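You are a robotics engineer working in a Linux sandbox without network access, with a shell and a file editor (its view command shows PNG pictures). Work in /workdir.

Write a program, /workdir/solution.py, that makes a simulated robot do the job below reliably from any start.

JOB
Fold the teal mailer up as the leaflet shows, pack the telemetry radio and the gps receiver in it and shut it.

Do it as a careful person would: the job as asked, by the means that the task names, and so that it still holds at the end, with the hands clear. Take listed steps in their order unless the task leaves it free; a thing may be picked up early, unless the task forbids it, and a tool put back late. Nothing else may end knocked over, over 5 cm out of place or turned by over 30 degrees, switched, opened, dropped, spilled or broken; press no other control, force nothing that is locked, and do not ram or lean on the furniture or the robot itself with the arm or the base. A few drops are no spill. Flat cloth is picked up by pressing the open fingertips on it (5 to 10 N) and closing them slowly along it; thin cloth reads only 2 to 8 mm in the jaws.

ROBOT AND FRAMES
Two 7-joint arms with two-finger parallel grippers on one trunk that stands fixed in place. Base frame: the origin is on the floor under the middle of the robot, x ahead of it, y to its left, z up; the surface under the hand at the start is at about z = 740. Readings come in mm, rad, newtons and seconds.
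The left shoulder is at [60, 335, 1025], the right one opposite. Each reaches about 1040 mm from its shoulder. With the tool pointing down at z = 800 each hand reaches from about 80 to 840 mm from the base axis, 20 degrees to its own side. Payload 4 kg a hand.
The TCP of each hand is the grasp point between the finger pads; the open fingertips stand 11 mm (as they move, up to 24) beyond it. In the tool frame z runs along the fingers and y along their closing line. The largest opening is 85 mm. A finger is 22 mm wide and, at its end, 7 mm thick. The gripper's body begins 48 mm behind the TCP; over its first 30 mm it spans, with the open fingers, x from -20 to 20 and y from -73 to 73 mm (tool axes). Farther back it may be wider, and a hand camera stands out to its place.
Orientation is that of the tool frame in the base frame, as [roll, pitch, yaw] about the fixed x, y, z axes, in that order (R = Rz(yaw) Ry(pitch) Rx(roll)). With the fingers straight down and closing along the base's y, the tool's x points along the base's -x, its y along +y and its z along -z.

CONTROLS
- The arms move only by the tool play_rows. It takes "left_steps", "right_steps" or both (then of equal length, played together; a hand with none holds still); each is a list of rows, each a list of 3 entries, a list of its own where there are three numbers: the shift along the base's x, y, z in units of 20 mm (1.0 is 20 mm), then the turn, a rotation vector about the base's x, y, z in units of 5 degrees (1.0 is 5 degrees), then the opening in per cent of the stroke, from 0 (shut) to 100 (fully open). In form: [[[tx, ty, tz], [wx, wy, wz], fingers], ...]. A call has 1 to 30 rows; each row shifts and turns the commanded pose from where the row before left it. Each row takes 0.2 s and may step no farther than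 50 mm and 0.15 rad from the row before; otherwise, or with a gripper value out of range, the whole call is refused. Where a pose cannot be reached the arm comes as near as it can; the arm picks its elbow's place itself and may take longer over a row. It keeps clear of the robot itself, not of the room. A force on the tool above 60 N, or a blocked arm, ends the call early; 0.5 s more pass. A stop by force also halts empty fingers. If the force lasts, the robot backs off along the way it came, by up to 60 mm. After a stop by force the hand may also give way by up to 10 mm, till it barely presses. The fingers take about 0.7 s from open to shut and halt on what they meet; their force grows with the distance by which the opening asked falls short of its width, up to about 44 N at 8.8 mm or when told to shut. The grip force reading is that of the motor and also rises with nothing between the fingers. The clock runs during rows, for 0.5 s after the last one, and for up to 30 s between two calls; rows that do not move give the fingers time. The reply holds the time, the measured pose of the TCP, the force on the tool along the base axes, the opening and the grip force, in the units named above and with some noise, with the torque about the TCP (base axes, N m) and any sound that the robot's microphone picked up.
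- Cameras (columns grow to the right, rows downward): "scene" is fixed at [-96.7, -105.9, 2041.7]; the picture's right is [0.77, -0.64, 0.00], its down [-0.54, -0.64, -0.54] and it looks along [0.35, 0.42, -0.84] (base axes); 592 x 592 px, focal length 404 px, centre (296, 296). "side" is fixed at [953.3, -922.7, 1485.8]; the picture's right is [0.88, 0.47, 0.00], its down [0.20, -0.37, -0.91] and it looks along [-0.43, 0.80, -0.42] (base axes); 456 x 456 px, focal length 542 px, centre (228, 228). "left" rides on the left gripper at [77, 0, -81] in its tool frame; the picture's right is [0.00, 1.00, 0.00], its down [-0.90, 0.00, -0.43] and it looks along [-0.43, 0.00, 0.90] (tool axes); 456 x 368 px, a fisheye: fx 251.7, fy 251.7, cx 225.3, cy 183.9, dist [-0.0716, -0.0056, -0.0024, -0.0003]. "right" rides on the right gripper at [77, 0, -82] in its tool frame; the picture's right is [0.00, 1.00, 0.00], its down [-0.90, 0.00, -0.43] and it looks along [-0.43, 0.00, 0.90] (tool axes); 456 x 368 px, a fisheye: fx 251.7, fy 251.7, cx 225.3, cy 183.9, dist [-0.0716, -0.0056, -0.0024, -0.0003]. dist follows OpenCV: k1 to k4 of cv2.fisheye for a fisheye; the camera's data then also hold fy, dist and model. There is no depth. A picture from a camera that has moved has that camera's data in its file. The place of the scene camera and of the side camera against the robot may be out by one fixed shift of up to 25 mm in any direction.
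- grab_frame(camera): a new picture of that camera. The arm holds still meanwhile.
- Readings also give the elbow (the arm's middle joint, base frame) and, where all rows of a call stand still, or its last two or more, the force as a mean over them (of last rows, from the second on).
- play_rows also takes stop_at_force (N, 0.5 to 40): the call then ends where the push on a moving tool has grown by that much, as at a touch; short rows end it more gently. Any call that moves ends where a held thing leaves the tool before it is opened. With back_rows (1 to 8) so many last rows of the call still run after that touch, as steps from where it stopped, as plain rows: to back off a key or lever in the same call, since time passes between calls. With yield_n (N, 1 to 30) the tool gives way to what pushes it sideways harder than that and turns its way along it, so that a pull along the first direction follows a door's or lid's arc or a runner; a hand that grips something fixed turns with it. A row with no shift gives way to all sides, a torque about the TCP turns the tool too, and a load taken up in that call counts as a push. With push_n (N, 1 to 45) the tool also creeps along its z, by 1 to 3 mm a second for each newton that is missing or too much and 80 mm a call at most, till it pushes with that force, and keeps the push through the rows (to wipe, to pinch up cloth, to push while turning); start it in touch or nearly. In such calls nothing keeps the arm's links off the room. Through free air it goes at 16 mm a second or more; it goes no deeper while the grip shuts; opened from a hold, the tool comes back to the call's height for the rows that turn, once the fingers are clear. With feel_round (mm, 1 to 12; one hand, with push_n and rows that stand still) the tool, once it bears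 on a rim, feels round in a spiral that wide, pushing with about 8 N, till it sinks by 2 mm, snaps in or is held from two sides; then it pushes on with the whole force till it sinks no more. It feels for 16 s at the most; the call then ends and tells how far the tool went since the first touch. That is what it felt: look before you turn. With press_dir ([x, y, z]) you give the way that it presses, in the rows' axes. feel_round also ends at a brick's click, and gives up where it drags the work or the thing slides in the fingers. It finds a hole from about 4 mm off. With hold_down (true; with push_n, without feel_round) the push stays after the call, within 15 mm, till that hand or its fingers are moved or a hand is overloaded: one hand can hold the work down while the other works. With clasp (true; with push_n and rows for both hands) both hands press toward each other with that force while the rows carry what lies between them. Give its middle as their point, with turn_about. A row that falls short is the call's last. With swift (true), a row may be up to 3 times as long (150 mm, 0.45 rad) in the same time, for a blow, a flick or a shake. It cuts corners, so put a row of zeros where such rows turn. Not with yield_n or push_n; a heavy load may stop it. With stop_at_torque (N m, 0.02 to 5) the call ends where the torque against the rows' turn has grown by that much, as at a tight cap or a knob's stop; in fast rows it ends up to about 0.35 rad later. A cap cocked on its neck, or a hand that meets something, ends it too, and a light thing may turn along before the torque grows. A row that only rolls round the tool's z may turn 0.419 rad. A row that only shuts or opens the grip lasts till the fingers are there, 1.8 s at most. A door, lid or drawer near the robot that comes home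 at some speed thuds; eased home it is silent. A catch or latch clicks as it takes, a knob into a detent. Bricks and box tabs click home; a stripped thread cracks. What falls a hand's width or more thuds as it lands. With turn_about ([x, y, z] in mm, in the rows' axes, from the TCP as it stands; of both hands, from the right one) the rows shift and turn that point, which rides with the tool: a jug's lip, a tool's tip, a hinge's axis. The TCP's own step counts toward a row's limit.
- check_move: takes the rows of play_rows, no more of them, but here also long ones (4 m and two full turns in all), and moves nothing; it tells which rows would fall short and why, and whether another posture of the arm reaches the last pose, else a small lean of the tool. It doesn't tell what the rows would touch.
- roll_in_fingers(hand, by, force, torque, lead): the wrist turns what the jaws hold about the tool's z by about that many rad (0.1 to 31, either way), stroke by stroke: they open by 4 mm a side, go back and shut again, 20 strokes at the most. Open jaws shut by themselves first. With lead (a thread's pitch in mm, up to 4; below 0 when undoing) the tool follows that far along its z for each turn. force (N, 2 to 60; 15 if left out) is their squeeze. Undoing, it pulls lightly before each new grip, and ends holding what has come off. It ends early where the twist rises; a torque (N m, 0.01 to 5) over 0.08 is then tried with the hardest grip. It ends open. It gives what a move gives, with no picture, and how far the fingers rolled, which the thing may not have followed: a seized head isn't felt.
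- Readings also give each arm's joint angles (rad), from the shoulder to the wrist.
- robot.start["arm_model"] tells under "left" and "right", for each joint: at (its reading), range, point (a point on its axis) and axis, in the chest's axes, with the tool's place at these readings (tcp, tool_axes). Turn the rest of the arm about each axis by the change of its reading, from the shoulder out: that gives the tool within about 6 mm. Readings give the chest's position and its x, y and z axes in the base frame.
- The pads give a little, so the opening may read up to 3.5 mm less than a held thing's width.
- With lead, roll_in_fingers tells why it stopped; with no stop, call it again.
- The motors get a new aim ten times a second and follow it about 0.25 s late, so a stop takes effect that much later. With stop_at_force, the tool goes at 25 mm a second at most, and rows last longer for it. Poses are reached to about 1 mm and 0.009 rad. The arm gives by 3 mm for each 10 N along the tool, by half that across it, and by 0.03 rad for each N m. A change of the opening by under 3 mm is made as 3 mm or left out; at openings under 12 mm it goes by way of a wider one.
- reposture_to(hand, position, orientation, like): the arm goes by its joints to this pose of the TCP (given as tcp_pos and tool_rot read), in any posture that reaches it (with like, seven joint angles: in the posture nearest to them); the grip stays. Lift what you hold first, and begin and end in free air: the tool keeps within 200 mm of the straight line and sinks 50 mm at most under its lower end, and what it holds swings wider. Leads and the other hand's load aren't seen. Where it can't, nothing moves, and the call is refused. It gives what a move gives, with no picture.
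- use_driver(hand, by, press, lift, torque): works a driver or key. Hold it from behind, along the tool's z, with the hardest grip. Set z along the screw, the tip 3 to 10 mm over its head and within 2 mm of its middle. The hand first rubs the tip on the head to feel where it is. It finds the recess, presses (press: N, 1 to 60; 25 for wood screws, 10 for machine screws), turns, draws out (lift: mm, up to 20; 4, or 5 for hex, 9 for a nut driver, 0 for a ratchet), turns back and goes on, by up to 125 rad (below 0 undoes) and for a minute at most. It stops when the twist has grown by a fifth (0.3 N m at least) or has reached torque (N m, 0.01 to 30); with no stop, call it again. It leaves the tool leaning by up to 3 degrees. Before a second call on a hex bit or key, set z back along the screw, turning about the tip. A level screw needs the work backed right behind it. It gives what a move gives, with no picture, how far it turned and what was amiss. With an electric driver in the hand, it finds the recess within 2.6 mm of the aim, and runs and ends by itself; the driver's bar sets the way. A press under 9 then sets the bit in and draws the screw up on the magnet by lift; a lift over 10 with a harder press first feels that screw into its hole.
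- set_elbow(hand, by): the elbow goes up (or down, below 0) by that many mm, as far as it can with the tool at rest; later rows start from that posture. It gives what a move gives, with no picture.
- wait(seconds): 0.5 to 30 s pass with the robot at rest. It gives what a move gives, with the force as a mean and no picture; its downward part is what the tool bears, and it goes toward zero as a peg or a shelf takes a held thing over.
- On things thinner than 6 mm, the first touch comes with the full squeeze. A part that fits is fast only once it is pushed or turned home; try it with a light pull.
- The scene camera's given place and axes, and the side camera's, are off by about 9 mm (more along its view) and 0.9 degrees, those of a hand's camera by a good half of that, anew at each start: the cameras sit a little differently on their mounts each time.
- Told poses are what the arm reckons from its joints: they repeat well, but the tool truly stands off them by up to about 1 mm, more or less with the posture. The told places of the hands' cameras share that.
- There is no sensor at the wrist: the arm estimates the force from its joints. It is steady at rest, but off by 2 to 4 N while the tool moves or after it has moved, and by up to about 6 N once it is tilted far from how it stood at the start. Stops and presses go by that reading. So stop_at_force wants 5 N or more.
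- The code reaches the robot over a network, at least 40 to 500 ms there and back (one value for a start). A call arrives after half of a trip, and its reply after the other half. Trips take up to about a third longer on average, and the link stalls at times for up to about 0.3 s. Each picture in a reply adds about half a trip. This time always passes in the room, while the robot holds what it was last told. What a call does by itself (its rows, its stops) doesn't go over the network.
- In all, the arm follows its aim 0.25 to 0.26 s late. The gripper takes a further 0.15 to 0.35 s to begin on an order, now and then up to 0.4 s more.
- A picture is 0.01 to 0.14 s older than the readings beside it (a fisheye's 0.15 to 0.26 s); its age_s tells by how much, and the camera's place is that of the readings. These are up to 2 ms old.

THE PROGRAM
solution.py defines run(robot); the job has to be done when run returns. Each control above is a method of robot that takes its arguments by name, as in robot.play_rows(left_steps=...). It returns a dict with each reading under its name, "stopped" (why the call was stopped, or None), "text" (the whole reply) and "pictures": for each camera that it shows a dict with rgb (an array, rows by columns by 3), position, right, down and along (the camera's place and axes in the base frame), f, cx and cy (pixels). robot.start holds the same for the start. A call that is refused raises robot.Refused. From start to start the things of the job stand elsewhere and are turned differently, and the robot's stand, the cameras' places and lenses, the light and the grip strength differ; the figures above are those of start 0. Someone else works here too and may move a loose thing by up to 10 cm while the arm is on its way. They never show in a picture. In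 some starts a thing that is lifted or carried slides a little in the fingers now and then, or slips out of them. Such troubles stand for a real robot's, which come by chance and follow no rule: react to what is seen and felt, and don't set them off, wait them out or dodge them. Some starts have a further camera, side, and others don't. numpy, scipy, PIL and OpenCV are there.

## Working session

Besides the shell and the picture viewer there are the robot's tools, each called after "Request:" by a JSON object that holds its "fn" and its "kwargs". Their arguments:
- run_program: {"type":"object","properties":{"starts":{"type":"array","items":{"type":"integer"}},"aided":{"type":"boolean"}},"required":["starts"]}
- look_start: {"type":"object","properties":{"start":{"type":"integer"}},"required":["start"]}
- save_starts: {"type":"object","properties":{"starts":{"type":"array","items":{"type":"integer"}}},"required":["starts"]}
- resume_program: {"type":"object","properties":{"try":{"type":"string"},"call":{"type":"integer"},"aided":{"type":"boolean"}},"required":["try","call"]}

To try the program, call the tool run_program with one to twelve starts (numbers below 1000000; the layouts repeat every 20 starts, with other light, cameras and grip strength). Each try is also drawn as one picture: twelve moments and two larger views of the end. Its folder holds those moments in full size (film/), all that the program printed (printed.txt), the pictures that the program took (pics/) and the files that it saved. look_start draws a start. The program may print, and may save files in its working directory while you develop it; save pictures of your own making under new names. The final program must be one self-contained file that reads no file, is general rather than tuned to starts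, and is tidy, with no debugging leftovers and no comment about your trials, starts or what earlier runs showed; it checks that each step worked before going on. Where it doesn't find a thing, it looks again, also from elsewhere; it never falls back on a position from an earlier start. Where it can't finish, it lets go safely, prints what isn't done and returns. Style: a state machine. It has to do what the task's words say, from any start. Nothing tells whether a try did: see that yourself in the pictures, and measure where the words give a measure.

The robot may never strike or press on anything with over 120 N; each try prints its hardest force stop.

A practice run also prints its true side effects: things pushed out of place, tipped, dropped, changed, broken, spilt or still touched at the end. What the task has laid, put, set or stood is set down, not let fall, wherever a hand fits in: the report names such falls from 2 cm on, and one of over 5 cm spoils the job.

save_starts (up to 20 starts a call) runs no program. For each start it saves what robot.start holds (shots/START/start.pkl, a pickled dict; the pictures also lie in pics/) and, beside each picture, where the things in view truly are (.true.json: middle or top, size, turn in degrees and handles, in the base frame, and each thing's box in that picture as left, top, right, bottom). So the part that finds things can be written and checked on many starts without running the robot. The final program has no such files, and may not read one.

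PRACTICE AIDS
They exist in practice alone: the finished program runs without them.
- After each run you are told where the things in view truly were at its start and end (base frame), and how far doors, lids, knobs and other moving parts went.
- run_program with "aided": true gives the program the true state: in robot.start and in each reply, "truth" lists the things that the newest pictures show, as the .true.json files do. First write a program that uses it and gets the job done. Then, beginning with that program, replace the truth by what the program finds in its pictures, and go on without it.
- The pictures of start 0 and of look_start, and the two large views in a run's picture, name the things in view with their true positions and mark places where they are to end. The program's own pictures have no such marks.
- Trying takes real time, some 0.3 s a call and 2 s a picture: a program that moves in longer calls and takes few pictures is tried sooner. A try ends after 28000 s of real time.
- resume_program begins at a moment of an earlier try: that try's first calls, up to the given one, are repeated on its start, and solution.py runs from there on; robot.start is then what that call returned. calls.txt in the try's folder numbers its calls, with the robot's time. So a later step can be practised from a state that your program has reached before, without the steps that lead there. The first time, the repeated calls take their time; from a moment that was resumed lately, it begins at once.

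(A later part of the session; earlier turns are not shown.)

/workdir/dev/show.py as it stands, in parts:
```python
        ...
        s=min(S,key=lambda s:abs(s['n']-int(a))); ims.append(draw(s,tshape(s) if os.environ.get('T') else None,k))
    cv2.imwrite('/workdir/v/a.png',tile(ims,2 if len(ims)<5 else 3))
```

Request:
{"fn": "run_program", "kwargs": {"starts": [200,201,202,203,204,205,206,207,208,209]}}

```text
start 200: the program ran to its end; ended at 814 s after 384 calls; force stops 0; side effects: none; picture: runs/058_start200/film.png
truly, at the start (base frame, mm): teal mailer middle [433.0, -46.0, 741.0], turned -42.0 degrees; telemetry radio middle [450.0, 255.0, 748.0], turned 165.0 degrees; teal mailer inside top [436.0, -43.0, 743.0], turned -42.0 degrees; gps receiver middle [362.0, -260.0, 748.0], turned -20.0 degrees; teal mailer right front ear middle [459.0, -180.0, 741.0], turned to -0.0 degrees (shut 90.0, open 0.0); teal mailer right inner wall middle [570.0, -169.0, 741.0], turned to 0.0 degrees (shut 90.0, open 0.0); teal mailer right wall top middle [546.0, -147.0, 741.0], turned to 0.0 degrees (shut 90.0, open 0.0); teal mailer right outer wall middle [521.0, -125.0, 741.0], turned to -0.0 degrees (shut 90.0, open 0.0); teal mailer left lid wing middle [470.0, 143.0, 741.0], turned to 0.0 degrees (shut 90.0, open 0.0); teal mailer left back ear middle [407.0, 87.0, 741.0], turned to 0.0 degrees (shut 90.0, open 0.0); teal mailer front wall middle [378.0, -108.0, 741.0], turned to 0.0 degrees (shut 90.0, open 0.0); teal mailer lid middle [544.0, 77.0, 741.0], turned to -0.0 degrees (shut 90.0, open 0.0); teal mailer left wall top middle [321.0, 54.0, 741.0], turned to 0.0 degrees (shut 90.0, open 0.0); teal mailer left inner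 wall middle [297.0, 76.0, 741.0], turned to 0.0 degrees (shut 90.0, open 0.0); teal mailer right back ear middle [569.0, -58.0, 741.0], turned to 0.0 degrees (shut 90.0, open 0.0); teal mailer left outer wall middle [345.0, 32.0, 741.0], turned to -0.0 degrees (shut 90.0, open 0.0)
truly, at the end (base frame, mm): teal mailer middle [491.0, -40.0, 741.0], turned -97.0 degrees; telemetry radio middle [498.0, -9.0, 751.0], turned 27.0 degrees; teal mailer inside top [495.0, -41.0, 743.0], turned -97.0 degrees; gps receiver middle [501.0, -68.0, 751.0], turned -26.0 degrees; teal mailer right wall top middle [481.0, -125.0, 800.0], turned to 92.4 degrees (shut 90.0, open 0.0); teal mailer left wall top middle [502.0, 44.0, 801.0], turned to 87.5 degrees (shut 90.0, open 0.0); teal mailer right outer wall middle [480.0, -128.0, 771.0], turned to 89.5 degrees (shut 90.0, open 0.0); teal mailer right back ear middle [510.0, -128.0, 769.0], turned to 89.5 degrees (shut 90.0, open 0.0); teal mailer left outer wall middle [502.0, 48.0, 771.0], turned to 89.5 degrees (shut 90.0, open 0.0); teal mailer right lid wing middle [483.0, -112.0, 777.0], turned to 103.3 degrees (shut 90.0, open 0.0); teal mailer right inner wall middle [481.0, -121.0, 771.0], turned to 86.9 degrees (shut 90.0, open 0.0); teal mailer left back ear middle [531.0, 41.0, 769.0], turned to 89.5 degrees (shut 90.0, open 0.0); teal mailer left lid wing middle [501.0, 32.0, 777.0], turned to 100.6 degrees (shut 90.0, open 0.0); teal mailer left inner wall middle [501.0, 41.0, 772.0], turned to 91.8 degrees (shut 90.0, open 0.0); teal mailer right front ear middle [450.0, -121.0, 770.0], turned to 89.5 degrees (shut 90.0, open 0.0); teal mailer left front ear middle [471.0, 48.0, 770.0], turned to 89.5 degrees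 (shut 90.0, open 0.0)
truly, parts that move: teal mailer right front ear turns from 90 (shut) to 0 (open) degrees: -0 at the start, -19.6 to 167.6 on the way, 89.5 at the end; teal mailer right inner wall turns from 90 (shut) to 0 (open) degrees: 0 at the start, 0 to 135.6 on the way, 86.9 at the end; teal mailer right wall top turns from 90 (shut) to 0 (open) degrees: 0 at the start, 0 to 93.7 on the way, 92.4 at the end; teal mailer right outer wall turns from 90 (shut) to 0 (open) degrees: -0 at the start, -0 to 90.6 on the way, 89.5 at the end; teal mailer left lid wing turns from 90 (shut) to 0 (open) degrees: 0 at the start, 0 to 172 on the way, 100.6 at the end; teal mailer left back ear turns from 90 (shut) to 0 (open) degrees: 0 at the start, -18.6 to 161.5 on the way, 89.5 at the end; teal mailer front wall turns from 90 (shut) to 0 (open) degrees: 0 at the start, 0 to 143.4 on the way, 89.4 at the end; teal mailer lid turns from 90 (shut) to 0 (open) degrees: -0 at the start, -0.2 to 91.5 on the way, 91.5 at the end
survey
park telemetry radio
park gps receiver
slide
slide
bend tuck
raise lid
slide
bend front
raise front
bend inner right
bend inner left
fold ears left
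right walls left
roll wall left
fold ears right
roll wall right
pack telemetry radio
pack gps receiver
fold first wing
fold wing and tuck
shut lid
press lid
The mailer is folded, packed and shut.

start 201: the program ran to its end; ended at 754 s after 349 calls; force stops 0; side effects: none; picture: runs/058_start201/film.png
truly, at the start (base frame, mm): teal mailer middle [426.0, 43.0, 741.0], turned -78.0 degrees; telemetry radio middle [511.0, 325.0, 748.0], turned -122.0 degrees; teal mailer inside top [430.0, 44.0, 743.0], turned -78.0 degrees; gps receiver middle [443.0, -304.0, 748.0], turned -109.0 degrees; teal mailer left lid wing middle [568.0, 174.0, 741.0], turned to 0.0 degrees (shut 90.0, open 0.0); teal mailer left back ear middle [484.0, 166.0, 741.0], turned to 0.0 degrees (shut 90.0, open 0.0); teal mailer left inner wall middle [388.0, 222.0, 741.0], turned to 0.0 degrees (shut 90.0, open 0.0); teal mailer left wall top middle [394.0, 190.0, 741.0], turned to 0.0 degrees (shut 90.0, open 0.0); teal mailer right inner wall middle [465.0, -136.0, 741.0], turned to 0.0 degrees (shut 90.0, open 0.0); teal mailer left outer wall middle [401.0, 158.0, 741.0], turned to -0.0 degrees (shut 90.0, open 0.0); teal mailer right wall top middle [458.0, -105.0, 741.0], turned to 0.0 degrees (shut 90.0, open 0.0); teal mailer right outer wall middle [451.0, -73.0, 741.0], turned to -0.0 degrees (shut 90.0, open 0.0); teal mailer right back ear middle [530.0, -46.0, 741.0], turned to 0.0 degrees (shut 90.0, open 0.0); teal mailer lid middle [588.0, 78.0, 741.0], turned to -0.0 degrees (shut 90.0, open 0.0); teal mailer back wall middle [508.0, 61.0, 741.0], turned to -0.0 degrees (shut 90.0, open 0.0); teal mailer right front ear middle [369.0, -81.0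, 741.0], turned to -0.0 degrees (shut 90.0, open 0.0)
truly, at the end (base frame, mm): teal mailer middle [513.0, 7.0, 741.0], turned -95.0 degrees; telemetry radio middle [510.0, 25.0, 751.0], turned -151.0 degrees; teal mailer inside top [517.0, 6.0, 743.0], turned -95.0 degrees; gps receiver middle [525.0, -21.0, 751.0], turned -118.0 degrees; teal mailer right wall top middle [505.0, -78.0, 800.0], turned to 91.4 degrees (shut 90.0, open 0.0); teal mailer left wall top middle [521.0, 92.0, 801.0], turned to 87.2 degrees (shut 90.0, open 0.0); teal mailer right outer wall middle [505.0, -81.0, 771.0], turned to 89.5 degrees (shut 90.0, open 0.0); teal mailer left outer wall middle [521.0, 95.0, 771.0], turned to 89.5 degrees (shut 90.0, open 0.0); teal mailer right back ear middle [535.0, -81.0, 769.0], turned to 89.5 degrees (shut 90.0, open 0.0); teal mailer left back ear middle [551.0, 89.0, 769.0], turned to 89.5 degrees (shut 90.0, open 0.0); teal mailer right lid wing middle [508.0, -65.0, 777.0], turned to 103.3 degrees (shut 90.0, open 0.0); teal mailer left lid wing middle [521.0, 79.0, 777.0], turned to 100.5 degrees (shut 90.0, open 0.0); teal mailer right inner wall middle [506.0, -74.0, 771.0], turned to 87.9 degrees (shut 90.0, open 0.0); teal mailer left inner wall middle [521.0, 88.0, 772.0], turned to 92.1 degrees (shut 90.0, open 0.0); teal mailer right front ear middle [475.0, -75.0, 770.0], turned to 89.5 degrees (shut 90.0, open 0.0); teal mailer left front ear middle [490.0, 94.0, 770.0], turned to 89.5 degrees (shut 90.0, open 0.0)
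truly, parts that move: teal mailer left lid wing turns from 90 (shut) to 0 (open) degrees: 0 at the start, 0 to 172 on the way, 100.5 at the end; teal mailer left back ear turns from 90 (shut) to 0 (open) degrees: 0 at the start, -16.5 to 163.1 on the way, 89.5 at the end; teal mailer left inner wall turns from 90 (shut) to 0 (open) degrees: 0 at the start, 0 to 131 on the way, 92.1 at the end; teal mailer left wall top turns from 90 (shut) to 0 (open) degrees: 0 at the start, 0 to 91.1 on the way, 87.2 at the end; teal mailer right inner wall turns from 90 (shut) to 0 (open) degrees: 0 at the start, 0 to 135.7 on the way, 87.9 at the end; teal mailer left outer wall turns from 90 (shut) to 0 (open) degrees: -0 at the start, -0.1 to 90.9 on the way, 89.5 at the end; teal mailer right wall top turns from 90 (shut) to 0 (open) degrees: 0 at the start, 0 to 92.7 on the way, 91.4 at the end; teal mailer right outer wall turns from 90 (shut) to 0 (open) degrees: -0 at the start, -0 to 90.6 on the way, 89.5 at the end
survey
slide
bend tuck
raise lid
slide
bend front
raise front
bend inner right
bend inner left
fold ears left
right walls left
roll wall left
fold ears right
roll wall right
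pack telemetry radio
pack gps receiver
fold first wing
fold wing and tuck
shut lid
press lid
The mailer is folded, packed and shut.

start 202: the program ran to its end; ended at 879 s after 379 calls; force stops 0; side effects: none; picture: runs/058_start202/film.png
truly, at the start (base frame, mm): teal mailer middle [584.0, 25.0, 741.0], turned -62.0 degrees; telemetry radio middle [368.0, 195.0, 748.0], turned -73.0 degrees; teal mailer inside top [587.0, 27.0, 743.0], turned -62.0 degrees; gps receiver middle [807.0, -212.0, 748.0], turned 103.0 degrees; teal mailer left inner wall middle [497.0, 186.0, 741.0], turned to 0.0 degrees (shut 90.0, open 0.0); teal mailer left wall top middle [512.0, 158.0, 741.0], turned to 0.0 degrees (shut 90.0, open 0.0); teal mailer left outer wall middle [527.0, 129.0, 741.0], turned to -0.0 degrees (shut 90.0, open 0.0); teal mailer left back ear middle [604.0, 160.0, 741.0], turned to 0.0 degrees (shut 90.0, open 0.0); teal mailer left front ear middle [460.0, 82.0, 741.0], turned to -0.0 degrees (shut 90.0, open 0.0); teal mailer left lid wing middle [683.0, 191.0, 741.0], turned to 0.0 degrees (shut 90.0, open 0.0); teal mailer back wall middle [657.0, 65.0, 741.0], turned to -0.0 degrees (shut 90.0, open 0.0); teal mailer front wall middle [510.0, -15.0, 741.0], turned to 0.0 degrees (shut 90.0, open 0.0); leaflet middle [821.0, 349.0, 873.0], turned -42.0 degrees; teal mailer lid middle [729.0, 104.0, 741.0], turned to -0.0 degrees (shut 90.0, open 0.0); teal mailer tuck flap middle [798.0, 141.0, 741.0], turned to -0.0 degrees (shut 90.0, open 0.0)
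truly, at the end (base frame, mm): teal mailer middle [511.0, 101.0, 741.0], turned -84.0 degrees; telemetry radio middle [500.0, 121.0, 751.0], turned -134.0 degrees; teal mailer inside top [515.0, 102.0, 743.0], turned -84.0 degrees; gps receiver middle [526.0, 77.0, 751.0], turned 106.0 degrees; teal mailer right wall top middle [520.0, 16.0, 801.0], turned to 89.3 degrees (shut 90.0, open 0.0); teal mailer left wall top middle [501.0, 186.0, 801.0], turned to 89.9 degrees (shut 90.0, open 0.0); teal mailer right outer wall middle [521.0, 13.0, 771.0], turned to 89.5 degrees (shut 90.0, open 0.0); teal mailer left outer wall middle [501.0, 189.0, 771.0], turned to 89.5 degrees (shut 90.0, open 0.0); teal mailer right back ear middle [550.0, 20.0, 769.0], turned to 89.5 degrees (shut 90.0, open 0.0); teal mailer left back ear middle [531.0, 189.0, 769.0], turned to 89.5 degrees (shut 90.0, open 0.0); teal mailer right lid wing middle [520.0, 30.0, 777.0], turned to 103.3 degrees (shut 90.0, open 0.0); teal mailer left lid wing middle [504.0, 174.0, 777.0], turned to 100.8 degrees (shut 90.0, open 0.0); teal mailer right inner wall middle [520.0, 20.0, 772.0], turned to 90.0 degrees (shut 90.0, open 0.0); teal mailer left inner wall middle [502.0, 182.0, 772.0], turned to 89.4 degrees (shut 90.0, open 0.0); teal mailer right front ear middle [490.0, 13.0, 770.0], turned to 89.5 degrees (shut 90.0, open 0.0); teal mailer left front ear middle [471.0, 182.0, 770.0], turned to 89.5 degrees (shut 90.0, open 0.0)
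truly, parts that move: teal mailer left inner wall turns from 90 (shut) to 0 (open) degrees: 0 at the start, 0 to 130.6 on the way, 89.4 at the end; teal mailer left wall top turns from 90 (shut) to 0 (open) degrees: 0 at the start, 0 to 93.9 on the way, 89.9 at the end; teal mailer left outer wall turns from 90 (shut) to 0 (open) degrees: -0 at the start, -0 to 90.9 on the way, 89.5 at the end; teal mailer left back ear turns from 90 (shut) to 0 (open) degrees: 0 at the start, -17.5 to 161.3 on the way, 89.5 at the end; teal mailer left front ear turns from 90 (shut) to 0 (open) degrees: -0 at the start, -17 to 162.3 on the way, 89.5 at the end; teal mailer left lid wing turns from 90 (shut) to 0 (open) degrees: 0 at the start, 0 to 172 on the way, 100.8 at the end; teal mailer back wall turns from 90 (shut) to 0 (open) degrees: -0 at the start, -0 to 144.1 on the way, 91 at the end; teal mailer front wall turns from 90 (shut) to 0 (open) degrees: 0 at the start, 0 to 142.5 on the way, 89.3 at the end
survey
park telemetry radio
slide
slide
bend tuck
raise lid
slide
bend front
raise front
bend inner right
bend inner left
fold ears left
right walls left
roll wall left
fold ears right
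roll wall right
pack telemetry radio
pack gps receiver
fold first wing
fold wing and tuck
shut lid
press lid
The mailer is folded, packed and shut.

start 203: the program ran to its end; ended at 816 s after 370 calls; force stops 0; side effects: none; picture: runs/058_start203/film.png
truly, at the start (base frame, mm): teal mailer middle [414.0, -33.0, 741.0], turned -112.0 degrees; telemetry radio middle [480.0, 231.0, 748.0], turned -25.0 degrees; teal mailer inside top [418.0, -34.0, 743.0], turned -112.0 degrees; gps receiver middle [516.0, -327.0, 748.0], turned -179.0 degrees; teal mailer left inner wall middle [482.0, 137.0, 741.0], turned to 0.0 degrees (shut 90.0, open 0.0); teal mailer left wall top middle [470.0, 107.0, 741.0], turned to 0.0 degrees (shut 90.0, open 0.0); teal mailer left outer wall middle [458.0, 77.0, 741.0], turned to -0.0 degrees (shut 90.0, open 0.0); teal mailer left front ear middle [378.0, 99.0, 741.0], turned to -0.0 degrees (shut 90.0, open 0.0); teal mailer left back ear middle [531.0, 38.0, 741.0], turned to 0.0 degrees (shut 90.0, open 0.0); teal mailer right lid wing middle [532.0, -186.0, 741.0], turned to 0.0 degrees (shut 90.0, open 0.0); teal mailer right back ear middle [450.0, -164.0, 741.0], turned to 0.0 degrees (shut 90.0, open 0.0); teal mailer right wall top middle [358.0, -173.0, 741.0], turned to 0.0 degrees (shut 90.0, open 0.0); teal mailer right inner wall middle [346.0, -203.0, 741.0], turned to 0.0 degrees (shut 90.0, open 0.0); teal mailer right outer wall middle [370.0, -142.0, 741.0], turned to -0.0 degrees (shut 90.0, open 0.0); teal mailer lid middle [568.0, -94.0, 741.0], turned to -0.0 degrees (shut 90.0, open 0.0); teal mailer left lid wing middle [605.0, -3.0, 741.0], turned to 0.0 degrees (shut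 90.0, open 0.0)
truly, at the end (base frame, mm): teal mailer middle [515.0, 3.0, 741.0], turned -96.0 degrees; teal mailer inside top [519.0, 2.0, 743.0], turned -96.0 degrees; teal mailer left wall top middle [524.0, 87.0, 801.0], turned to 89.3 degrees (shut 90.0, open 0.0); teal mailer right wall top middle [506.0, -82.0, 800.0], turned to 90.6 degrees (shut 90.0, open 0.0); teal mailer left outer wall middle [524.0, 91.0, 771.0], turned to 89.5 degrees (shut 90.0, open 0.0); teal mailer right outer wall middle [505.0, -85.0, 771.0], turned to 89.5 degrees (shut 90.0, open 0.0); teal mailer left back ear middle [553.0, 84.0, 769.0], turned to 89.5 degrees (shut 90.0, open 0.0); teal mailer left lid wing middle [524.0, 75.0, 777.0], turned to 100.6 degrees (shut 90.0, open 0.0); teal mailer left inner wall middle [524.0, 83.0, 772.0], turned to 90.0 degrees (shut 90.0, open 0.0); teal mailer right back ear middle [535.0, -85.0, 769.0], turned to 89.5 degrees (shut 90.0, open 0.0); teal mailer right lid wing middle [508.0, -69.0, 777.0], turned to 103.3 degrees (shut 90.0, open 0.0); teal mailer right inner wall middle [506.0, -78.0, 771.0], turned to 88.7 degrees (shut 90.0, open 0.0); teal mailer left front ear middle [494.0, 90.0, 770.0], turned to 89.5 degrees (shut 90.0, open 0.0); teal mailer right front ear middle [475.0, -79.0, 770.0], turned to 89.5 degrees (shut 90.0, open 0.0); teal mailer lid middle [515.0, 2.0, 798.0], turned to 91.5 degrees (shut 90.0, open 0.0); teal mailer back wall middle [568.0, -3.0, 771.0], turned to 91.0 degrees (shut 90.0, open 0.0)
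truly, parts that move: teal mailer left inner wall turns from 90 (shut) to 0 (open) degrees: 0 at the start, 0 to 129.5 on the way, 90 at the end; teal mailer left wall top turns from 90 (shut) to 0 (open) degrees: 0 at the start, 0 to 91.4 on the way, 89.3 at the end; teal mailer left outer wall turns from 90 (shut) to 0 (open) degrees: -0 at the start, -0.1 to 91.1 on the way, 89.5 at the end; teal mailer left front ear turns from 90 (shut) to 0 (open) degrees: -0 at the start, -16.3 to 162.4 on the way, 89.5 at the end; teal mailer left back ear turns from 90 (shut) to 0 (open) degrees: 0 at the start, -16.2 to 164.1 on the way, 89.5 at the end; teal mailer right lid wing turns from 90 (shut) to 0 (open) degrees: 0 at the start, -18.9 to 172 on the way, 103.3 at the end; teal mailer right back ear turns from 90 (shut) to 0 (open) degrees: 0 at the start, -16.2 to 163.7 on the way, 89.5 at the end; teal mailer right wall top turns from 90 (shut) to 0 (open) degrees: 0 at the start, -0.1 to 91.9 on the way, 90.6 at the end
survey
park telemetry radio
slide
slide
bend tuck
raise lid
slide
bend front
raise front
bend inner right
bend inner left
fold ears left
right walls left
roll wall left
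fold ears right
roll wall right
pack telemetry radio
pack gps receiver
fold first wing
fold wing and tuck
shut lid
press lid
The mailer is folded, packed and shut.

start 204: the program ran to its end; ended at 923 s after 399 calls; force stops 0; side effects: none; picture: runs/058_start204/film.png
truly, at the start (base frame, mm): teal mailer middle [573.0, 41.0, 741.0], turned 25.0 degrees; telemetry radio middle [707.0, 335.0, 748.0], turned -61.0 degrees; teal mailer inside top [571.0, 45.0, 743.0], turned 25.0 degrees; gps receiver middle [646.0, -132.0, 748.0], turned -80.0 degrees; teal mailer left front ear middle [508.0, -79.0, 741.0], turned to -0.0 degrees (shut 90.0, open 0.0); teal mailer left wall top middle [435.0, -22.0, 741.0], turned to 0.0 degrees (shut 90.0, open 0.0); teal mailer left inner wall middle [406.0, -35.0, 741.0], turned to 0.0 degrees (shut 90.0, open 0.0); teal mailer left outer wall middle [465.0, -8.0, 741.0], turned to -0.0 degrees (shut 90.0, open 0.0); teal mailer tuck flap middle [472.0, 263.0, 741.0], turned to -0.0 degrees (shut 90.0, open 0.0); teal mailer lid middle [504.0, 191.0, 741.0], turned to -0.0 degrees (shut 90.0, open 0.0); teal mailer right lid wing middle [593.0, 233.0, 741.0], turned to 0.0 degrees (shut 90.0, open 0.0); teal mailer left back ear middle [440.0, 71.0, 741.0], turned to 0.0 degrees (shut 90.0, open 0.0); teal mailer front wall middle [607.0, -35.0, 741.0], turned to 0.0 degrees (shut 90.0, open 0.0); teal mailer back wall middle [538.0, 117.0, 741.0], turned to -0.0 degrees (shut 90.0, open 0.0); teal mailer left lid wing middle [414.0, 151.0, 741.0], turned to 0.0 degrees (shut 90.0, open 0.0); teal mailer right back ear middle [637.0, 161.0, 741.0], turned to 0.0 degrees (shut 90.0, open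 0.0)
truly, at the end (base frame, mm): teal mailer middle [515.0, 10.0, 741.0], turned -94.0 degrees; telemetry radio middle [511.0, 28.0, 751.0], turned -149.0 degrees; teal mailer inside top [519.0, 9.0, 743.0], turned -94.0 degrees; gps receiver middle [527.0, -19.0, 751.0], turned -90.0 degrees; teal mailer left wall top middle [521.0, 95.0, 801.0], turned to 87.7 degrees (shut 90.0, open 0.0); teal mailer right wall top middle [509.0, -75.0, 800.0], turned to 91.1 degrees (shut 90.0, open 0.0); teal mailer left outer wall middle [521.0, 98.0, 771.0], turned to 89.5 degrees (shut 90.0, open 0.0); teal mailer right outer wall middle [509.0, -79.0, 771.0], turned to 89.5 degrees (shut 90.0, open 0.0); teal mailer left back ear middle [550.0, 93.0, 769.0], turned to 89.5 degrees (shut 90.0, open 0.0); teal mailer left lid wing middle [520.0, 82.0, 777.0], turned to 100.9 degrees (shut 90.0, open 0.0); teal mailer left inner wall middle [520.0, 91.0, 772.0], turned to 91.6 degrees (shut 90.0, open 0.0); teal mailer right back ear middle [539.0, -77.0, 769.0], turned to 89.5 degrees (shut 90.0, open 0.0); teal mailer right lid wing middle [511.0, -62.0, 777.0], turned to 103.3 degrees (shut 90.0, open 0.0); teal mailer right inner wall middle [510.0, -72.0, 771.0], turned to 88.3 degrees (shut 90.0, open 0.0); teal mailer left front ear middle [490.0, 97.0, 770.0], turned to 89.5 degrees (shut 90.0, open 0.0); teal mailer right front ear middle [479.0, -73.0, 770.0], turned to 89.5 degrees (shut 90.0, open 0.0)
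truly, parts that move: teal mailer left front ear turns from 90 (shut) to 0 (open) degrees: -0 at the start, -18.2 to 162.5 on the way, 89.5 at the end; teal mailer left wall top turns from 90 (shut) to 0 (open) degrees: 0 at the start, 0 to 91.9 on the way, 87.7 at the end; teal mailer left inner wall turns from 90 (shut) to 0 (open) degrees: 0 at the start, 0 to 133.2 on the way, 91.6 at the end; teal mailer left outer wall turns from 90 (shut) to 0 (open) degrees: -0 at the start, -0.1 to 90.8 on the way, 89.5 at the end; teal mailer tuck flap turns from 90 (shut) to 0 (open) degrees: -0 at the start, -0 to 110.5 on the way, 88.3 at the end; teal mailer lid turns from 90 (shut) to 0 (open) degrees: -0 at the start, -0.6 to 91.3 on the way, 91.3 at the end; teal mailer right lid wing turns from 90 (shut) to 0 (open) degrees: 0 at the start, -19.5 to 172 on the way, 103.3 at the end; teal mailer left back ear turns from 90 (shut) to 0 (open) degrees: 0 at the start, -19.2 to 160.1 on the way, 89.5 at the end
survey
park gps receiver
slide
slide
slide
slide
bend tuck
raise lid
slide
bend front
raise front
bend inner right
bend inner left
fold ears left
right walls left
roll wall left
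fold ears right
roll wall right
pack telemetry radio
pack gps receiver
fold first wing
fold wing and tuck
shut lid
press lid
The mailer is folded, packed and shut.

start 205: the program ran to its end; ended at 876 s after 432 calls; force stops 0; side effects: none; picture: runs/058_start205/film.png
truly, at the start (base frame, mm): teal mailer middle [502.0, 51.0, 741.0], turned -88.0 degrees; telemetry radio middle [673.0, 293.0, 748.0], turned 66.0 degrees; teal mailer inside top [506.0, 51.0, 743.0], turned -88.0 degrees; gps receiver middle [495.0, -283.0, 748.0], turned -111.0 degrees; teal mailer right inner wall middle [509.0, -132.0, 741.0], turned to 0.0 degrees (shut 90.0, open 0.0); teal mailer right wall top middle [508.0, -100.0, 741.0], turned to 0.0 degrees (shut 90.0, open 0.0); teal mailer right outer wall middle [507.0, -67.0, 741.0], turned to -0.0 degrees (shut 90.0, open 0.0); teal mailer right back ear middle [588.0, -55.0, 741.0], turned to 0.0 degrees (shut 90.0, open 0.0); teal mailer right front ear middle [424.0, -61.0, 741.0], turned to -0.0 degrees (shut 90.0, open 0.0); teal mailer right lid wing middle [672.0, -42.0, 741.0], turned to 0.0 degrees (shut 90.0, open 0.0); teal mailer left front ear middle [416.0, 156.0, 741.0], turned to -0.0 degrees (shut 90.0, open 0.0); teal mailer back wall middle [586.0, 54.0, 741.0], turned to -0.0 degrees (shut 90.0, open 0.0); teal mailer left outer wall middle [498.0, 169.0, 741.0], turned to -0.0 degrees (shut 90.0, open 0.0); teal mailer left wall top middle [496.0, 201.0, 741.0], turned to 0.0 degrees (shut 90.0, open 0.0); teal mailer front wall middle [419.0, 47.0, 741.0], turned to 0.0 degrees (shut 90.0, open 0.0); teal mailer left inner wall middle [495.0, 234.0, 741.0], turned to 0.0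 degrees (shut 90.0, open 0.0)
truly, at the end (base frame, mm): teal mailer middle [509.0, 4.0, 741.0], turned -91.0 degrees; telemetry radio middle [513.0, 33.0, 751.0], turned 34.0 degrees; teal mailer inside top [513.0, 4.0, 743.0], turned -91.0 degrees; gps receiver middle [522.0, -24.0, 751.0], turned -122.0 degrees; teal mailer left wall top middle [510.0, 89.0, 801.0], turned to 88.6 degrees (shut 90.0, open 0.0); teal mailer right wall top middle [508.0, -81.0, 800.0], turned to 90.8 degrees (shut 90.0, open 0.0); teal mailer left outer wall middle [510.0, 93.0, 771.0], turned to 89.5 degrees (shut 90.0, open 0.0); teal mailer right outer wall middle [508.0, -85.0, 771.0], turned to 89.5 degrees (shut 90.0, open 0.0); teal mailer left back ear middle [540.0, 89.0, 769.0], turned to 89.5 degrees (shut 90.0, open 0.0); teal mailer left lid wing middle [511.0, 77.0, 777.0], turned to 100.5 degrees (shut 90.0, open 0.0); teal mailer right back ear middle [538.0, -81.0, 769.0], turned to 89.5 degrees (shut 90.0, open 0.0); teal mailer left inner wall middle [510.0, 85.0, 772.0], turned to 90.7 degrees (shut 90.0, open 0.0); teal mailer right lid wing middle [509.0, -68.0, 777.0], turned to 103.3 degrees (shut 90.0, open 0.0); teal mailer right inner wall middle [508.0, -77.0, 771.0], turned to 88.5 degrees (shut 90.0, open 0.0); teal mailer left front ear middle [479.0, 89.0, 770.0], turned to 89.5 degrees (shut 90.0, open 0.0); teal mailer right front ear middle [477.0, -81.0, 770.0], turned to 89.5 degrees (shut 90.0, open 0.0)
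truly, parts that move: teal mailer right inner wall turns from 90 (shut) to 0 (open) degrees: 0 at the start, 0 to 136.3 on the way, 88.5 at the end; teal mailer right wall top turns from 90 (shut) to 0 (open) degrees: 0 at the start, 0 to 92.1 on the way, 90.8 at the end; teal mailer right outer wall turns from 90 (shut) to 0 (open) degrees: -0 at the start, -0 to 90.6 on the way, 89.5 at the end; teal mailer right back ear turns from 90 (shut) to 0 (open) degrees: 0 at the start, -17 to 165.4 on the way, 89.5 at the end; teal mailer right front ear turns from 90 (shut) to 0 (open) degrees: -0 at the start, -17.5 to 165.6 on the way, 89.5 at the end; teal mailer right lid wing turns from 90 (shut) to 0 (open) degrees: 0 at the start, -19.7 to 172 on the way, 103.3 at the end; teal mailer left front ear turns from 90 (shut) to 0 (open) degrees: -0 at the start, -17.5 to 161.8 on the way, 89.5 at the end; teal mailer back wall turns from 90 (shut) to 0 (open) degrees: -0 at the start, -0 to 143.9 on the way, 91.1 at the end
survey
park gps receiver
slide
bend tuck
raise lid
slide
bend front
raise front
bend inner right
bend inner left
fold ears left
right walls left
roll wall left
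fold ears right
roll wall right
pack telemetry radio
  the telemetry radio has slipped out of the fingers
check
survey
park telemetry radio
pack telemetry radio
pack gps receiver
  the gps receiver has slipped out of the fingers
check
survey
pack gps receiver
fold first wing
fold wing and tuck
shut lid
press lid
The mailer is folded, packed and shut.

start 206: the program ran to its end; ended at 933 s after 426 calls; force stops 0; side effects: none; picture: runs/058_start206/film.png
truly, at the start (base frame, mm): teal mailer middle [538.0, -124.0, 741.0], turned 57.0 degrees; telemetry radio middle [594.0, 180.0, 748.0], turned -71.0 degrees; teal mailer inside top [534.0, -122.0, 743.0], turned 57.0 degrees; gps receiver middle [558.0, -343.0, 748.0], turned -180.0 degrees; teal mailer left front ear middle [548.0, -260.0, 741.0], turned to -0.0 degrees (shut 90.0, open 0.0); teal mailer left inner wall middle [439.0, -278.0, 741.0], turned to 0.0 degrees (shut 90.0, open 0.0); teal mailer left wall top middle [456.0, -251.0, 741.0], turned to 0.0 degrees (shut 90.0, open 0.0); teal mailer left outer wall middle [474.0, -224.0, 741.0], turned to -0.0 degrees (shut 90.0, open 0.0); teal mailer front wall middle [608.0, -169.0, 741.0], turned to 0.0 degrees (shut 90.0, open 0.0); teal mailer left back ear middle [410.0, -171.0, 741.0], turned to 0.0 degrees (shut 90.0, open 0.0); teal mailer right lid wing middle [452.0, 48.0, 741.0], turned to 0.0 degrees (shut 90.0, open 0.0); teal mailer right back ear middle [528.0, 11.0, 741.0], turned to 0.0 degrees (shut 90.0, open 0.0); teal mailer back wall middle [468.0, -79.0, 741.0], turned to -0.0 degrees (shut 90.0, open 0.0); teal mailer lid middle [399.0, -35.0, 741.0], turned to -0.0 degrees (shut 90.0, open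 0.0); teal mailer tuck flap middle [333.0, 8.0, 741.0], turned to -0.0 degrees (shut 90.0, open 0.0); teal mailer left lid wing middle [345.0, -117.0, 741.0], turned to 0.0 degrees (shut 90.0, open 0.0)
truly, at the end (base frame, mm): teal mailer middle [506.0, -14.0, 741.0], turned -97.0 degrees; telemetry radio middle [508.0, 5.0, 751.0], turned -151.0 degrees; teal mailer inside top [510.0, -15.0, 743.0], turned -97.0 degrees; gps receiver middle [517.0, -42.0, 751.0], turned -177.0 degrees; teal mailer left wall top middle [517.0, 70.0, 801.0], turned to 88.0 degrees (shut 90.0, open 0.0); teal mailer right wall top middle [496.0, -99.0, 800.0], turned to 91.2 degrees (shut 90.0, open 0.0); teal mailer right outer wall middle [495.0, -102.0, 771.0], turned to 89.5 degrees (shut 90.0, open 0.0); teal mailer left outer wall middle [517.0, 73.0, 771.0], turned to 89.5 degrees (shut 90.0, open 0.0); teal mailer right back ear middle [525.0, -103.0, 769.0], turned to 89.5 degrees (shut 90.0, open 0.0); teal mailer left lid wing middle [516.0, 58.0, 777.0], turned to 100.6 degrees (shut 90.0, open 0.0); teal mailer left back ear middle [546.0, 66.0, 769.0], turned to 89.5 degrees (shut 90.0, open 0.0); teal mailer right lid wing middle [498.0, -86.0, 777.0], turned to 103.3 degrees (shut 90.0, open 0.0); teal mailer left inner wall middle [516.0, 66.0, 772.0], turned to 91.3 degrees (shut 90.0, open 0.0); teal mailer right inner wall middle [496.0, -95.0, 771.0], turned to 88.2 degrees (shut 90.0, open 0.0); teal mailer left front ear middle [486.0, 74.0, 770.0], turned to 89.5 degrees (shut 90.0, open 0.0); teal mailer right front ear middle [465.0, -95.0, 770.0], turned to 89.5 degrees (shut 90.0, open 0.0)
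truly, parts that move: teal mailer left front ear turns from 90 (shut) to 0 (open) degrees: -0 at the start, -18.5 to 162.8 on the way, 89.5 at the end; teal mailer left inner wall turns from 90 (shut) to 0 (open) degrees: 0 at the start, 0 to 129.5 on the way, 91.3 at the end; teal mailer left wall top turns from 90 (shut) to 0 (open) degrees: 0 at the start, 0 to 92.2 on the way, 88 at the end; teal mailer left outer wall turns from 90 (shut) to 0 (open) degrees: -0 at the start, -0.1 to 90.8 on the way, 89.5 at the end; teal mailer front wall turns from 90 (shut) to 0 (open) degrees: 0 at the start, 0 to 143 on the way, 89.2 at the end; teal mailer left back ear turns from 90 (shut) to 0 (open) degrees: 0 at the start, -17.3 to 160.5 on the way, 89.5 at the end; teal mailer right lid wing turns from 90 (shut) to 0 (open) degrees: 0 at the start, -20.1 to 172 on the way, 103.3 at the end; teal mailer right back ear turns from 90 (shut) to 0 (open) degrees: 0 at the start, -17.3 to 165.2 on the way, 89.5 at the end
survey
park telemetry radio
slide
slide
slide
slide
slide
slide
bend tuck
raise lid
slide
bend front
raise front
bend inner right
bend inner left
fold ears left
right walls left
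roll wall left
fold ears right
roll wall right
pack telemetry radio
stow telemetry radio
pack gps receiver
fold first wing
fold wing and tuck
shut lid
press lid
The mailer is folded, packed and shut.

start 207: the program ran to its end; ended at 936 s after 402 calls; force stops 0; side effects: none; picture: runs/058_start207/film.png
truly, at the start (base frame, mm): teal mailer middle [453.0, -107.0, 741.0], turned 140.0 degrees; telemetry radio middle [547.0, 89.0, 748.0], turned -156.0 degrees; teal mailer inside top [451.0, -110.0, 743.0], turned 140.0 degrees; gps receiver middle [495.0, -412.0, 748.0], turned 122.0 degrees; teal mailer right front ear middle [423.0, 26.0, 741.0], turned to -0.0 degrees (shut 90.0, open 0.0); teal mailer front wall middle [507.0, -43.0, 741.0], turned to 0.0 degrees (shut 90.0, open 0.0); teal mailer left lid wing middle [422.0, -297.0, 741.0], turned to 0.0 degrees (shut 90.0, open 0.0); teal mailer left back ear middle [483.0, -240.0, 741.0], turned to 0.0 degrees (shut 90.0, open 0.0); teal mailer right outer wall middle [363.0, -31.0, 741.0], turned to -0.0 degrees (shut 90.0, open 0.0); teal mailer left inner wall middle [593.0, -225.0, 741.0], turned to 0.0 degrees (shut 90.0, open 0.0); teal mailer right wall top middle [338.0, -10.0, 741.0], turned to 0.0 degrees (shut 90.0, open 0.0); teal mailer left front ear middle [589.0, -114.0, 741.0], turned to -0.0 degrees (shut 90.0, open 0.0); teal mailer left wall top middle [569.0, -204.0, 741.0], turned to 0.0 degrees (shut 90.0, open 0.0); teal mailer right inner wall middle [313.0, 11.0, 741.0], turned to 0.0 degrees (shut 90.0, open 0.0); teal mailer left outer wall middle [543.0, -183.0, 741.0], turned to -0.0 degrees (shut 90.0, open 0.0); teal mailer lid middle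 [347.0, -233.0, 741.0], turned to -0.0 degrees (shut 90.0, open 0.0)
truly, at the end (base frame, mm): teal mailer middle [506.0, 5.0, 741.0], turned -93.0 degrees; telemetry radio middle [501.0, 23.0, 751.0], turned -148.0 degrees; teal mailer inside top [510.0, 5.0, 743.0], turned -93.0 degrees; gps receiver middle [516.0, -23.0, 751.0], turned 129.0 degrees; teal mailer left wall top middle [510.0, 90.0, 801.0], turned to 89.5 degrees (shut 90.0, open 0.0); teal mailer right wall top middle [501.0, -80.0, 800.0], turned to 90.6 degrees (shut 90.0, open 0.0); teal mailer left outer wall middle [510.0, 93.0, 771.0], turned to 89.5 degrees (shut 90.0, open 0.0); teal mailer right outer wall middle [501.0, -84.0, 771.0], turned to 89.5 degrees (shut 90.0, open 0.0); teal mailer left back ear middle [539.0, 88.0, 769.0], turned to 89.5 degrees (shut 90.0, open 0.0); teal mailer right back ear middle [531.0, -82.0, 769.0], turned to 89.5 degrees (shut 90.0, open 0.0); teal mailer left lid wing middle [510.0, 78.0, 777.0], turned to 100.8 degrees (shut 90.0, open 0.0); teal mailer left inner wall middle [510.0, 86.0, 772.0], turned to 89.8 degrees (shut 90.0, open 0.0); teal mailer right lid wing middle [503.0, -67.0, 777.0], turned to 103.3 degrees (shut 90.0, open 0.0); teal mailer right inner wall middle [502.0, -77.0, 771.0], turned to 88.7 degrees (shut 90.0, open 0.0); teal mailer left front ear middle [479.0, 91.0, 770.0], turned to 89.5 degrees (shut 90.0, open 0.0); teal mailer right front ear middle [471.0, -79.0, 770.0], turned to 89.5 degrees (shut 90.0, open 0.0)
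truly, parts that move: teal mailer right front ear turns from 90 (shut) to 0 (open) degrees: -0 at the start, -18 to 167.3 on the way, 89.5 at the end; teal mailer front wall turns from 90 (shut) to 0 (open) degrees: 0 at the start, 0 to 142.8 on the way, 89.2 at the end; teal mailer left lid wing turns from 90 (shut) to 0 (open) degrees: 0 at the start, 0 to 172 on the way, 100.8 at the end; teal mailer left back ear turns from 90 (shut) to 0 (open) degrees: 0 at the start, -20.8 to 161.8 on the way, 89.5 at the end; teal mailer right outer wall turns from 90 (shut) to 0 (open) degrees: -0 at the start, -0 to 90.5 on the way, 89.5 at the end; teal mailer left inner wall turns from 90 (shut) to 0 (open) degrees: 0 at the start, 0 to 132 on the way, 89.8 at the end; teal mailer right wall top turns from 90 (shut) to 0 (open) degrees: 0 at the start, 0 to 91.9 on the way, 90.6 at the end; teal mailer left front ear turns from 90 (shut) to 0 (open) degrees: -0 at the start, -18 to 162.5 on the way, 89.5 at the end
survey
park telemetry radio
slide
slide
slide
slide
slide
bend tuck
raise lid
slide
bend front
raise front
bend inner right
bend inner left
fold ears left
right walls left
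roll wall left
fold ears right
roll wall right
pack telemetry radio
pack gps receiver
fold first wing
fold wing and tuck
shut lid
press lid
The mailer is folded, packed and shut.

start 208: the program ran to its end; ended at 895 s after 427 calls; force stops 0; side effects: none; picture: runs/058_start208/film.png
truly, at the start (base frame, mm): teal mailer middle [535.0, 170.0, 741.0], turned -141.0 degrees; telemetry radio middle [590.0, 368.0, 748.0], turned 14.0 degrees; teal mailer inside top [538.0, 167.0, 743.0], turned -141.0 degrees; gps receiver middle [492.0, -307.0, 748.0], turned 169.0 degrees; teal mailer front wall middle [483.0, 235.0, 741.0], turned to 0.0 degrees (shut 90.0, open 0.0); teal mailer left front ear middle [568.0, 302.0, 741.0], turned to -0.0 degrees (shut 90.0, open 0.0); teal mailer right front ear middle [399.0, 165.0, 741.0], turned to -0.0 degrees (shut 90.0, open 0.0); teal mailer left outer wall middle [627.0, 244.0, 741.0], turned to -0.0 degrees (shut 90.0, open 0.0); teal mailer right outer wall middle [444.0, 96.0, 741.0], turned to -0.0 degrees (shut 90.0, open 0.0); teal mailer left wall top middle [652.0, 265.0, 741.0], turned to 0.0 degrees (shut 90.0, open 0.0); teal mailer right inner wall middle [393.0, 54.0, 741.0], turned to 0.0 degrees (shut 90.0, open 0.0); teal mailer right wall top middle [418.0, 75.0, 741.0], turned to 0.0 degrees (shut 90.0, open 0.0); teal mailer left inner wall middle [677.0, 285.0, 741.0], turned to 0.0 degrees (shut 90.0, open 0.0); teal mailer back wall middle [588.0, 105.0, 741.0], turned to -0.0 degrees (shut 90.0, open 0.0); teal mailer left back ear middle [671.0, 175.0, 741.0], turned to 0.0 degrees (shut 90.0, open 0.0); teal mailer right back ear middle [503.0, 38.0, 741.0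], turned to 0.0 degrees (shut 90.0, open 0.0)
truly, at the end (base frame, mm): teal mailer middle [523.0, 9.0, 741.0], turned -94.0 degrees; telemetry radio middle [529.0, 38.0, 751.0], turned 30.0 degrees; teal mailer inside top [527.0, 9.0, 743.0], turned -94.0 degrees; gps receiver middle [533.0, -18.0, 751.0], turned -175.0 degrees; teal mailer left wall top middle [529.0, 94.0, 801.0], turned to 87.7 degrees (shut 90.0, open 0.0); teal mailer right wall top middle [516.0, -76.0, 800.0], turned to 91.2 degrees (shut 90.0, open 0.0); teal mailer left outer wall middle [529.0, 98.0, 771.0], turned to 89.5 degrees (shut 90.0, open 0.0); teal mailer right outer wall middle [516.0, -79.0, 771.0], turned to 89.5 degrees (shut 90.0, open 0.0); teal mailer left back ear middle [558.0, 92.0, 769.0], turned to 89.5 degrees (shut 90.0, open 0.0); teal mailer left lid wing middle [528.0, 82.0, 777.0], turned to 100.5 degrees (shut 90.0, open 0.0); teal mailer left inner wall middle [528.0, 91.0, 772.0], turned to 91.6 degrees (shut 90.0, open 0.0); teal mailer right back ear middle [546.0, -78.0, 769.0], turned to 89.5 degrees (shut 90.0, open 0.0); teal mailer right lid wing middle [518.0, -62.0, 777.0], turned to 103.3 degrees (shut 90.0, open 0.0); teal mailer right inner wall middle [517.0, -72.0, 771.0], turned to 88.1 degrees (shut 90.0, open 0.0); teal mailer left front ear middle [498.0, 97.0, 770.0], turned to 89.5 degrees (shut 90.0, open 0.0); teal mailer right front ear middle [486.0, -73.0, 770.0], turned to 89.5 degrees (shut 90.0, open 0.0)
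truly, parts that move: teal mailer front wall turns from 90 (shut) to 0 (open) degrees: 0 at the start, -0.3 to 142.4 on the way, 89.2 at the end; teal mailer left front ear turns from 90 (shut) to 0 (open) degrees: -0 at the start, -16.8 to 161.3 on the way, 89.5 at the end; teal mailer right front ear turns from 90 (shut) to 0 (open) degrees: -0 at the start, -16.8 to 164.7 on the way, 89.5 at the end; teal mailer left outer wall turns from 90 (shut) to 0 (open) degrees: -0 at the start, -0.1 to 90.8 on the way, 89.5 at the end; teal mailer right outer wall turns from 90 (shut) to 0 (open) degrees: -0 at the start, -0 to 90.6 on the way, 89.5 at the end; teal mailer left wall top turns from 90 (shut) to 0 (open) degrees: 0 at the start, 0 to 91.7 on the way, 87.7 at the end; teal mailer right inner wall turns from 90 (shut) to 0 (open) degrees: 0 at the start, 0 to 136.9 on the way, 88.1 at the end; teal mailer right wall top turns from 90 (shut) to 0 (open) degrees: 0 at the start, 0 to 92.4 on the way, 91.2 at the end
survey
park telemetry radio
park gps receiver
slide
slide
bend tuck
raise lid
slide
bend front
raise front
bend inner right
bend inner left
fold ears left
right walls left
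roll wall left
roll wall left
fold ears right
roll wall right
pack telemetry radio
pack gps receiver
fold first wing
fold wing and tuck
shut lid
press lid
The mailer is folded, packed and shut.

start 209: the program ran to its end; ended at 770 s after 352 calls; force stops 0; side effects: none; picture: runs/058_start209/film.png
truly, at the start (base frame, mm): teal mailer middle [493.0, 52.0, 741.0], turned -97.0 degrees; telemetry radio middle [593.0, 336.0, 748.0], turned -71.0 degrees; teal mailer inside top [497.0, 51.0, 743.0], turned -97.0 degrees; gps receiver middle [533.0, -284.0, 748.0], turned 85.0 degrees; teal mailer right inner wall middle [472.0, -130.0, 741.0], turned to 0.0 degrees (shut 90.0, open 0.0); teal mailer right wall top middle [476.0, -98.0, 741.0], turned to 0.0 degrees (shut 90.0, open 0.0); teal mailer left inner wall middle [514.0, 234.0, 741.0], turned to 0.0 degrees (shut 90.0, open 0.0); teal mailer left wall top middle [510.0, 202.0, 741.0], turned to 0.0 degrees (shut 90.0, open 0.0); teal mailer right outer wall middle [479.0, -65.0, 741.0], turned to -0.0 degrees (shut 90.0, open 0.0); teal mailer left outer wall middle [506.0, 169.0, 741.0], turned to -0.0 degrees (shut 90.0, open 0.0); teal mailer right front ear middle [399.0, -47.0, 741.0], turned to -0.0 degrees (shut 90.0, open 0.0); teal mailer left front ear middle [424.0, 169.0, 741.0], turned to -0.0 degrees (shut 90.0, open 0.0); teal mailer left back ear middle [587.0, 150.0, 741.0], turned to 0.0 degrees (shut 90.0, open 0.0); teal mailer right back ear middle [562.0, -65.0, 741.0], turned to 0.0 degrees (shut 90.0, open 0.0); teal mailer front wall middle [410.0, 61.0, 741.0], turned to 0.0 degrees (shut 90.0, open 0.0); teal mailer left lid wing middle [669.0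, 131.0, 741.0], turned to 0.0 degrees (shut 90.0, open 0.0)
truly, at the end (base frame, mm): teal mailer middle [511.0, 4.0, 741.0], turned -93.0 degrees; telemetry radio middle [508.0, 23.0, 751.0], turned -149.0 degrees; teal mailer inside top [515.0, 4.0, 743.0], turned -93.0 degrees; gps receiver middle [524.0, -24.0, 751.0], turned 78.0 degrees; teal mailer left wall top middle [515.0, 89.0, 801.0], turned to 88.6 degrees (shut 90.0, open 0.0); teal mailer right wall top middle [506.0, -81.0, 800.0], turned to 91.1 degrees (shut 90.0, open 0.0); teal mailer left outer wall middle [515.0, 93.0, 771.0], turned to 89.5 degrees (shut 90.0, open 0.0); teal mailer right outer wall middle [506.0, -84.0, 771.0], turned to 89.5 degrees (shut 90.0, open 0.0); teal mailer left back ear middle [544.0, 88.0, 769.0], turned to 89.5 degrees (shut 90.0, open 0.0); teal mailer left lid wing middle [515.0, 77.0, 777.0], turned to 100.7 degrees (shut 90.0, open 0.0); teal mailer right back ear middle [536.0, -82.0, 769.0], turned to 89.5 degrees (shut 90.0, open 0.0); teal mailer left inner wall middle [514.0, 86.0, 772.0], turned to 90.7 degrees (shut 90.0, open 0.0); teal mailer right lid wing middle [508.0, -68.0, 777.0], turned to 103.3 degrees (shut 90.0, open 0.0); teal mailer right inner wall middle [507.0, -77.0, 771.0], turned to 88.2 degrees (shut 90.0, open 0.0); teal mailer left front ear middle [484.0, 91.0, 770.0], turned to 89.5 degrees (shut 90.0, open 0.0); teal mailer right front ear middle [476.0, -79.0, 770.0], turned to 89.5 degrees (shut 90.0, open 0.0)
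truly, parts that move: teal mailer right inner wall turns from 90 (shut) to 0 (open) degrees: 0 at the start, 0 to 135.3 on the way, 88.2 at the end; teal mailer right wall top turns from 90 (shut) to 0 (open) degrees: 0 at the start, 0 to 92.4 on the way, 91.1 at the end; teal mailer left inner wall turns from 90 (shut) to 0 (open) degrees: 0 at the start, 0 to 131.8 on the way, 90.7 at the end; teal mailer left wall top turns from 90 (shut) to 0 (open) degrees: 0 at the start, 0 to 92.9 on the way, 88.6 at the end; teal mailer right outer wall turns from 90 (shut) to 0 (open) degrees: -0 at the start, -0 to 90.6 on the way, 89.5 at the end; teal mailer left outer wall turns from 90 (shut) to 0 (open) degrees: -0 at the start, -0.1 to 90.9 on the way, 89.5 at the end; teal mailer right front ear turns from 90 (shut) to 0 (open) degrees: -0 at the start, -19.3 to 166.5 on the way, 89.5 at the end; teal mailer left front ear turns from 90 (shut) to 0 (open) degrees: -0 at the start, -19.3 to 162.3 on the way, 89.5 at the end
survey
slide
bend tuck
raise lid
slide
bend front
raise front
bend inner right
bend inner left
fold ears left
right walls left
roll wall left
fold ears right
roll wall right
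pack telemetry radio
pack gps receiver
fold first wing
fold wing and tuck
shut lid
press lid
The mailer is folded, packed and shut.
```

```bash
cd /workdir; ls runs/058_start203/pics | tail -4; ls runs/058_start203/film | tail -4; cat > dev/ends.py <<'X'
"""ends.py run: per start, the last look with both items in the open box and the last look at the shut box"""
import sys,glob,os,cv2,numpy as np
rows=[]
for d in sorted(glob.glob(f'/workdir/runs/{sys.argv[1]}_*')):
    P=sorted(glob.glob(d+'/pics/*_left.png')+glob.glob(d+'/pics/*_right.png'),key=lambda p:int(os.path.basename(p).split('_')[0]))
    lines=[l.strip() for l in open(d+'/printed.txt')]
    after=lines[lines.index('fold first wing'):] if 'fold first wing' in lines else []
    k=sum(3 if l.startswith('fold') else 2 for l in after if l.startswith(('fold','shut','press','reopen','slide','check')))
    ims=[cv2.imread(p)[20:220,140:320] for p in (P[-k-2],P[-1])]
    im=np.hstack(ims); cv2.putText(im,d.split('start')[1],(2,14),0,.5,(255,0,255),2); rows.append(im)
rows+=[0*rows[0]]*(-len(rows)%4)
cv2.imwrite('/workdir/v/a.png',np.vstack([np.hstack(rows[i:i+4]) for i in range(0,len(rows),4)]))
X
python3 dev/ends.py 058
```

```text
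421_right.json
421_right.png
422_left.json
422_left.png
08_459s.png
09_635s.png
10_705s.png
11_816s.png
```

View /workdir/v/a.png

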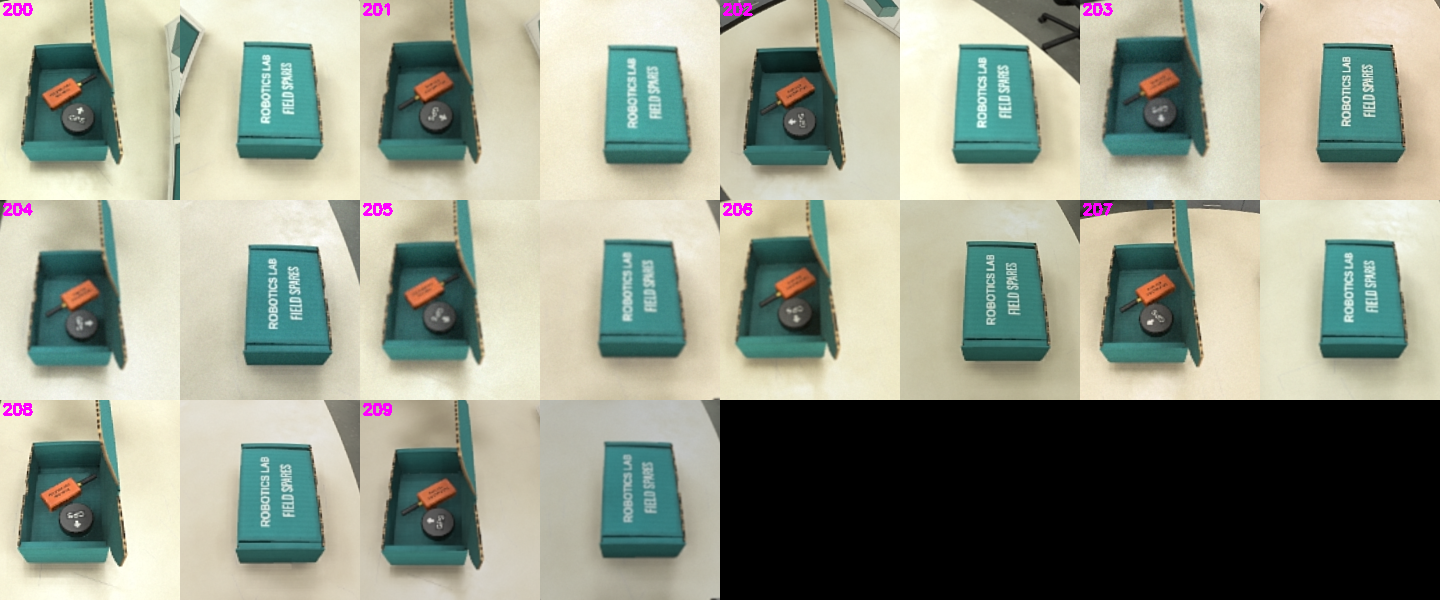

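```bash
cd /workdir; cmp solution.py v/cand1.py && echo same file
```

```text
same file
```

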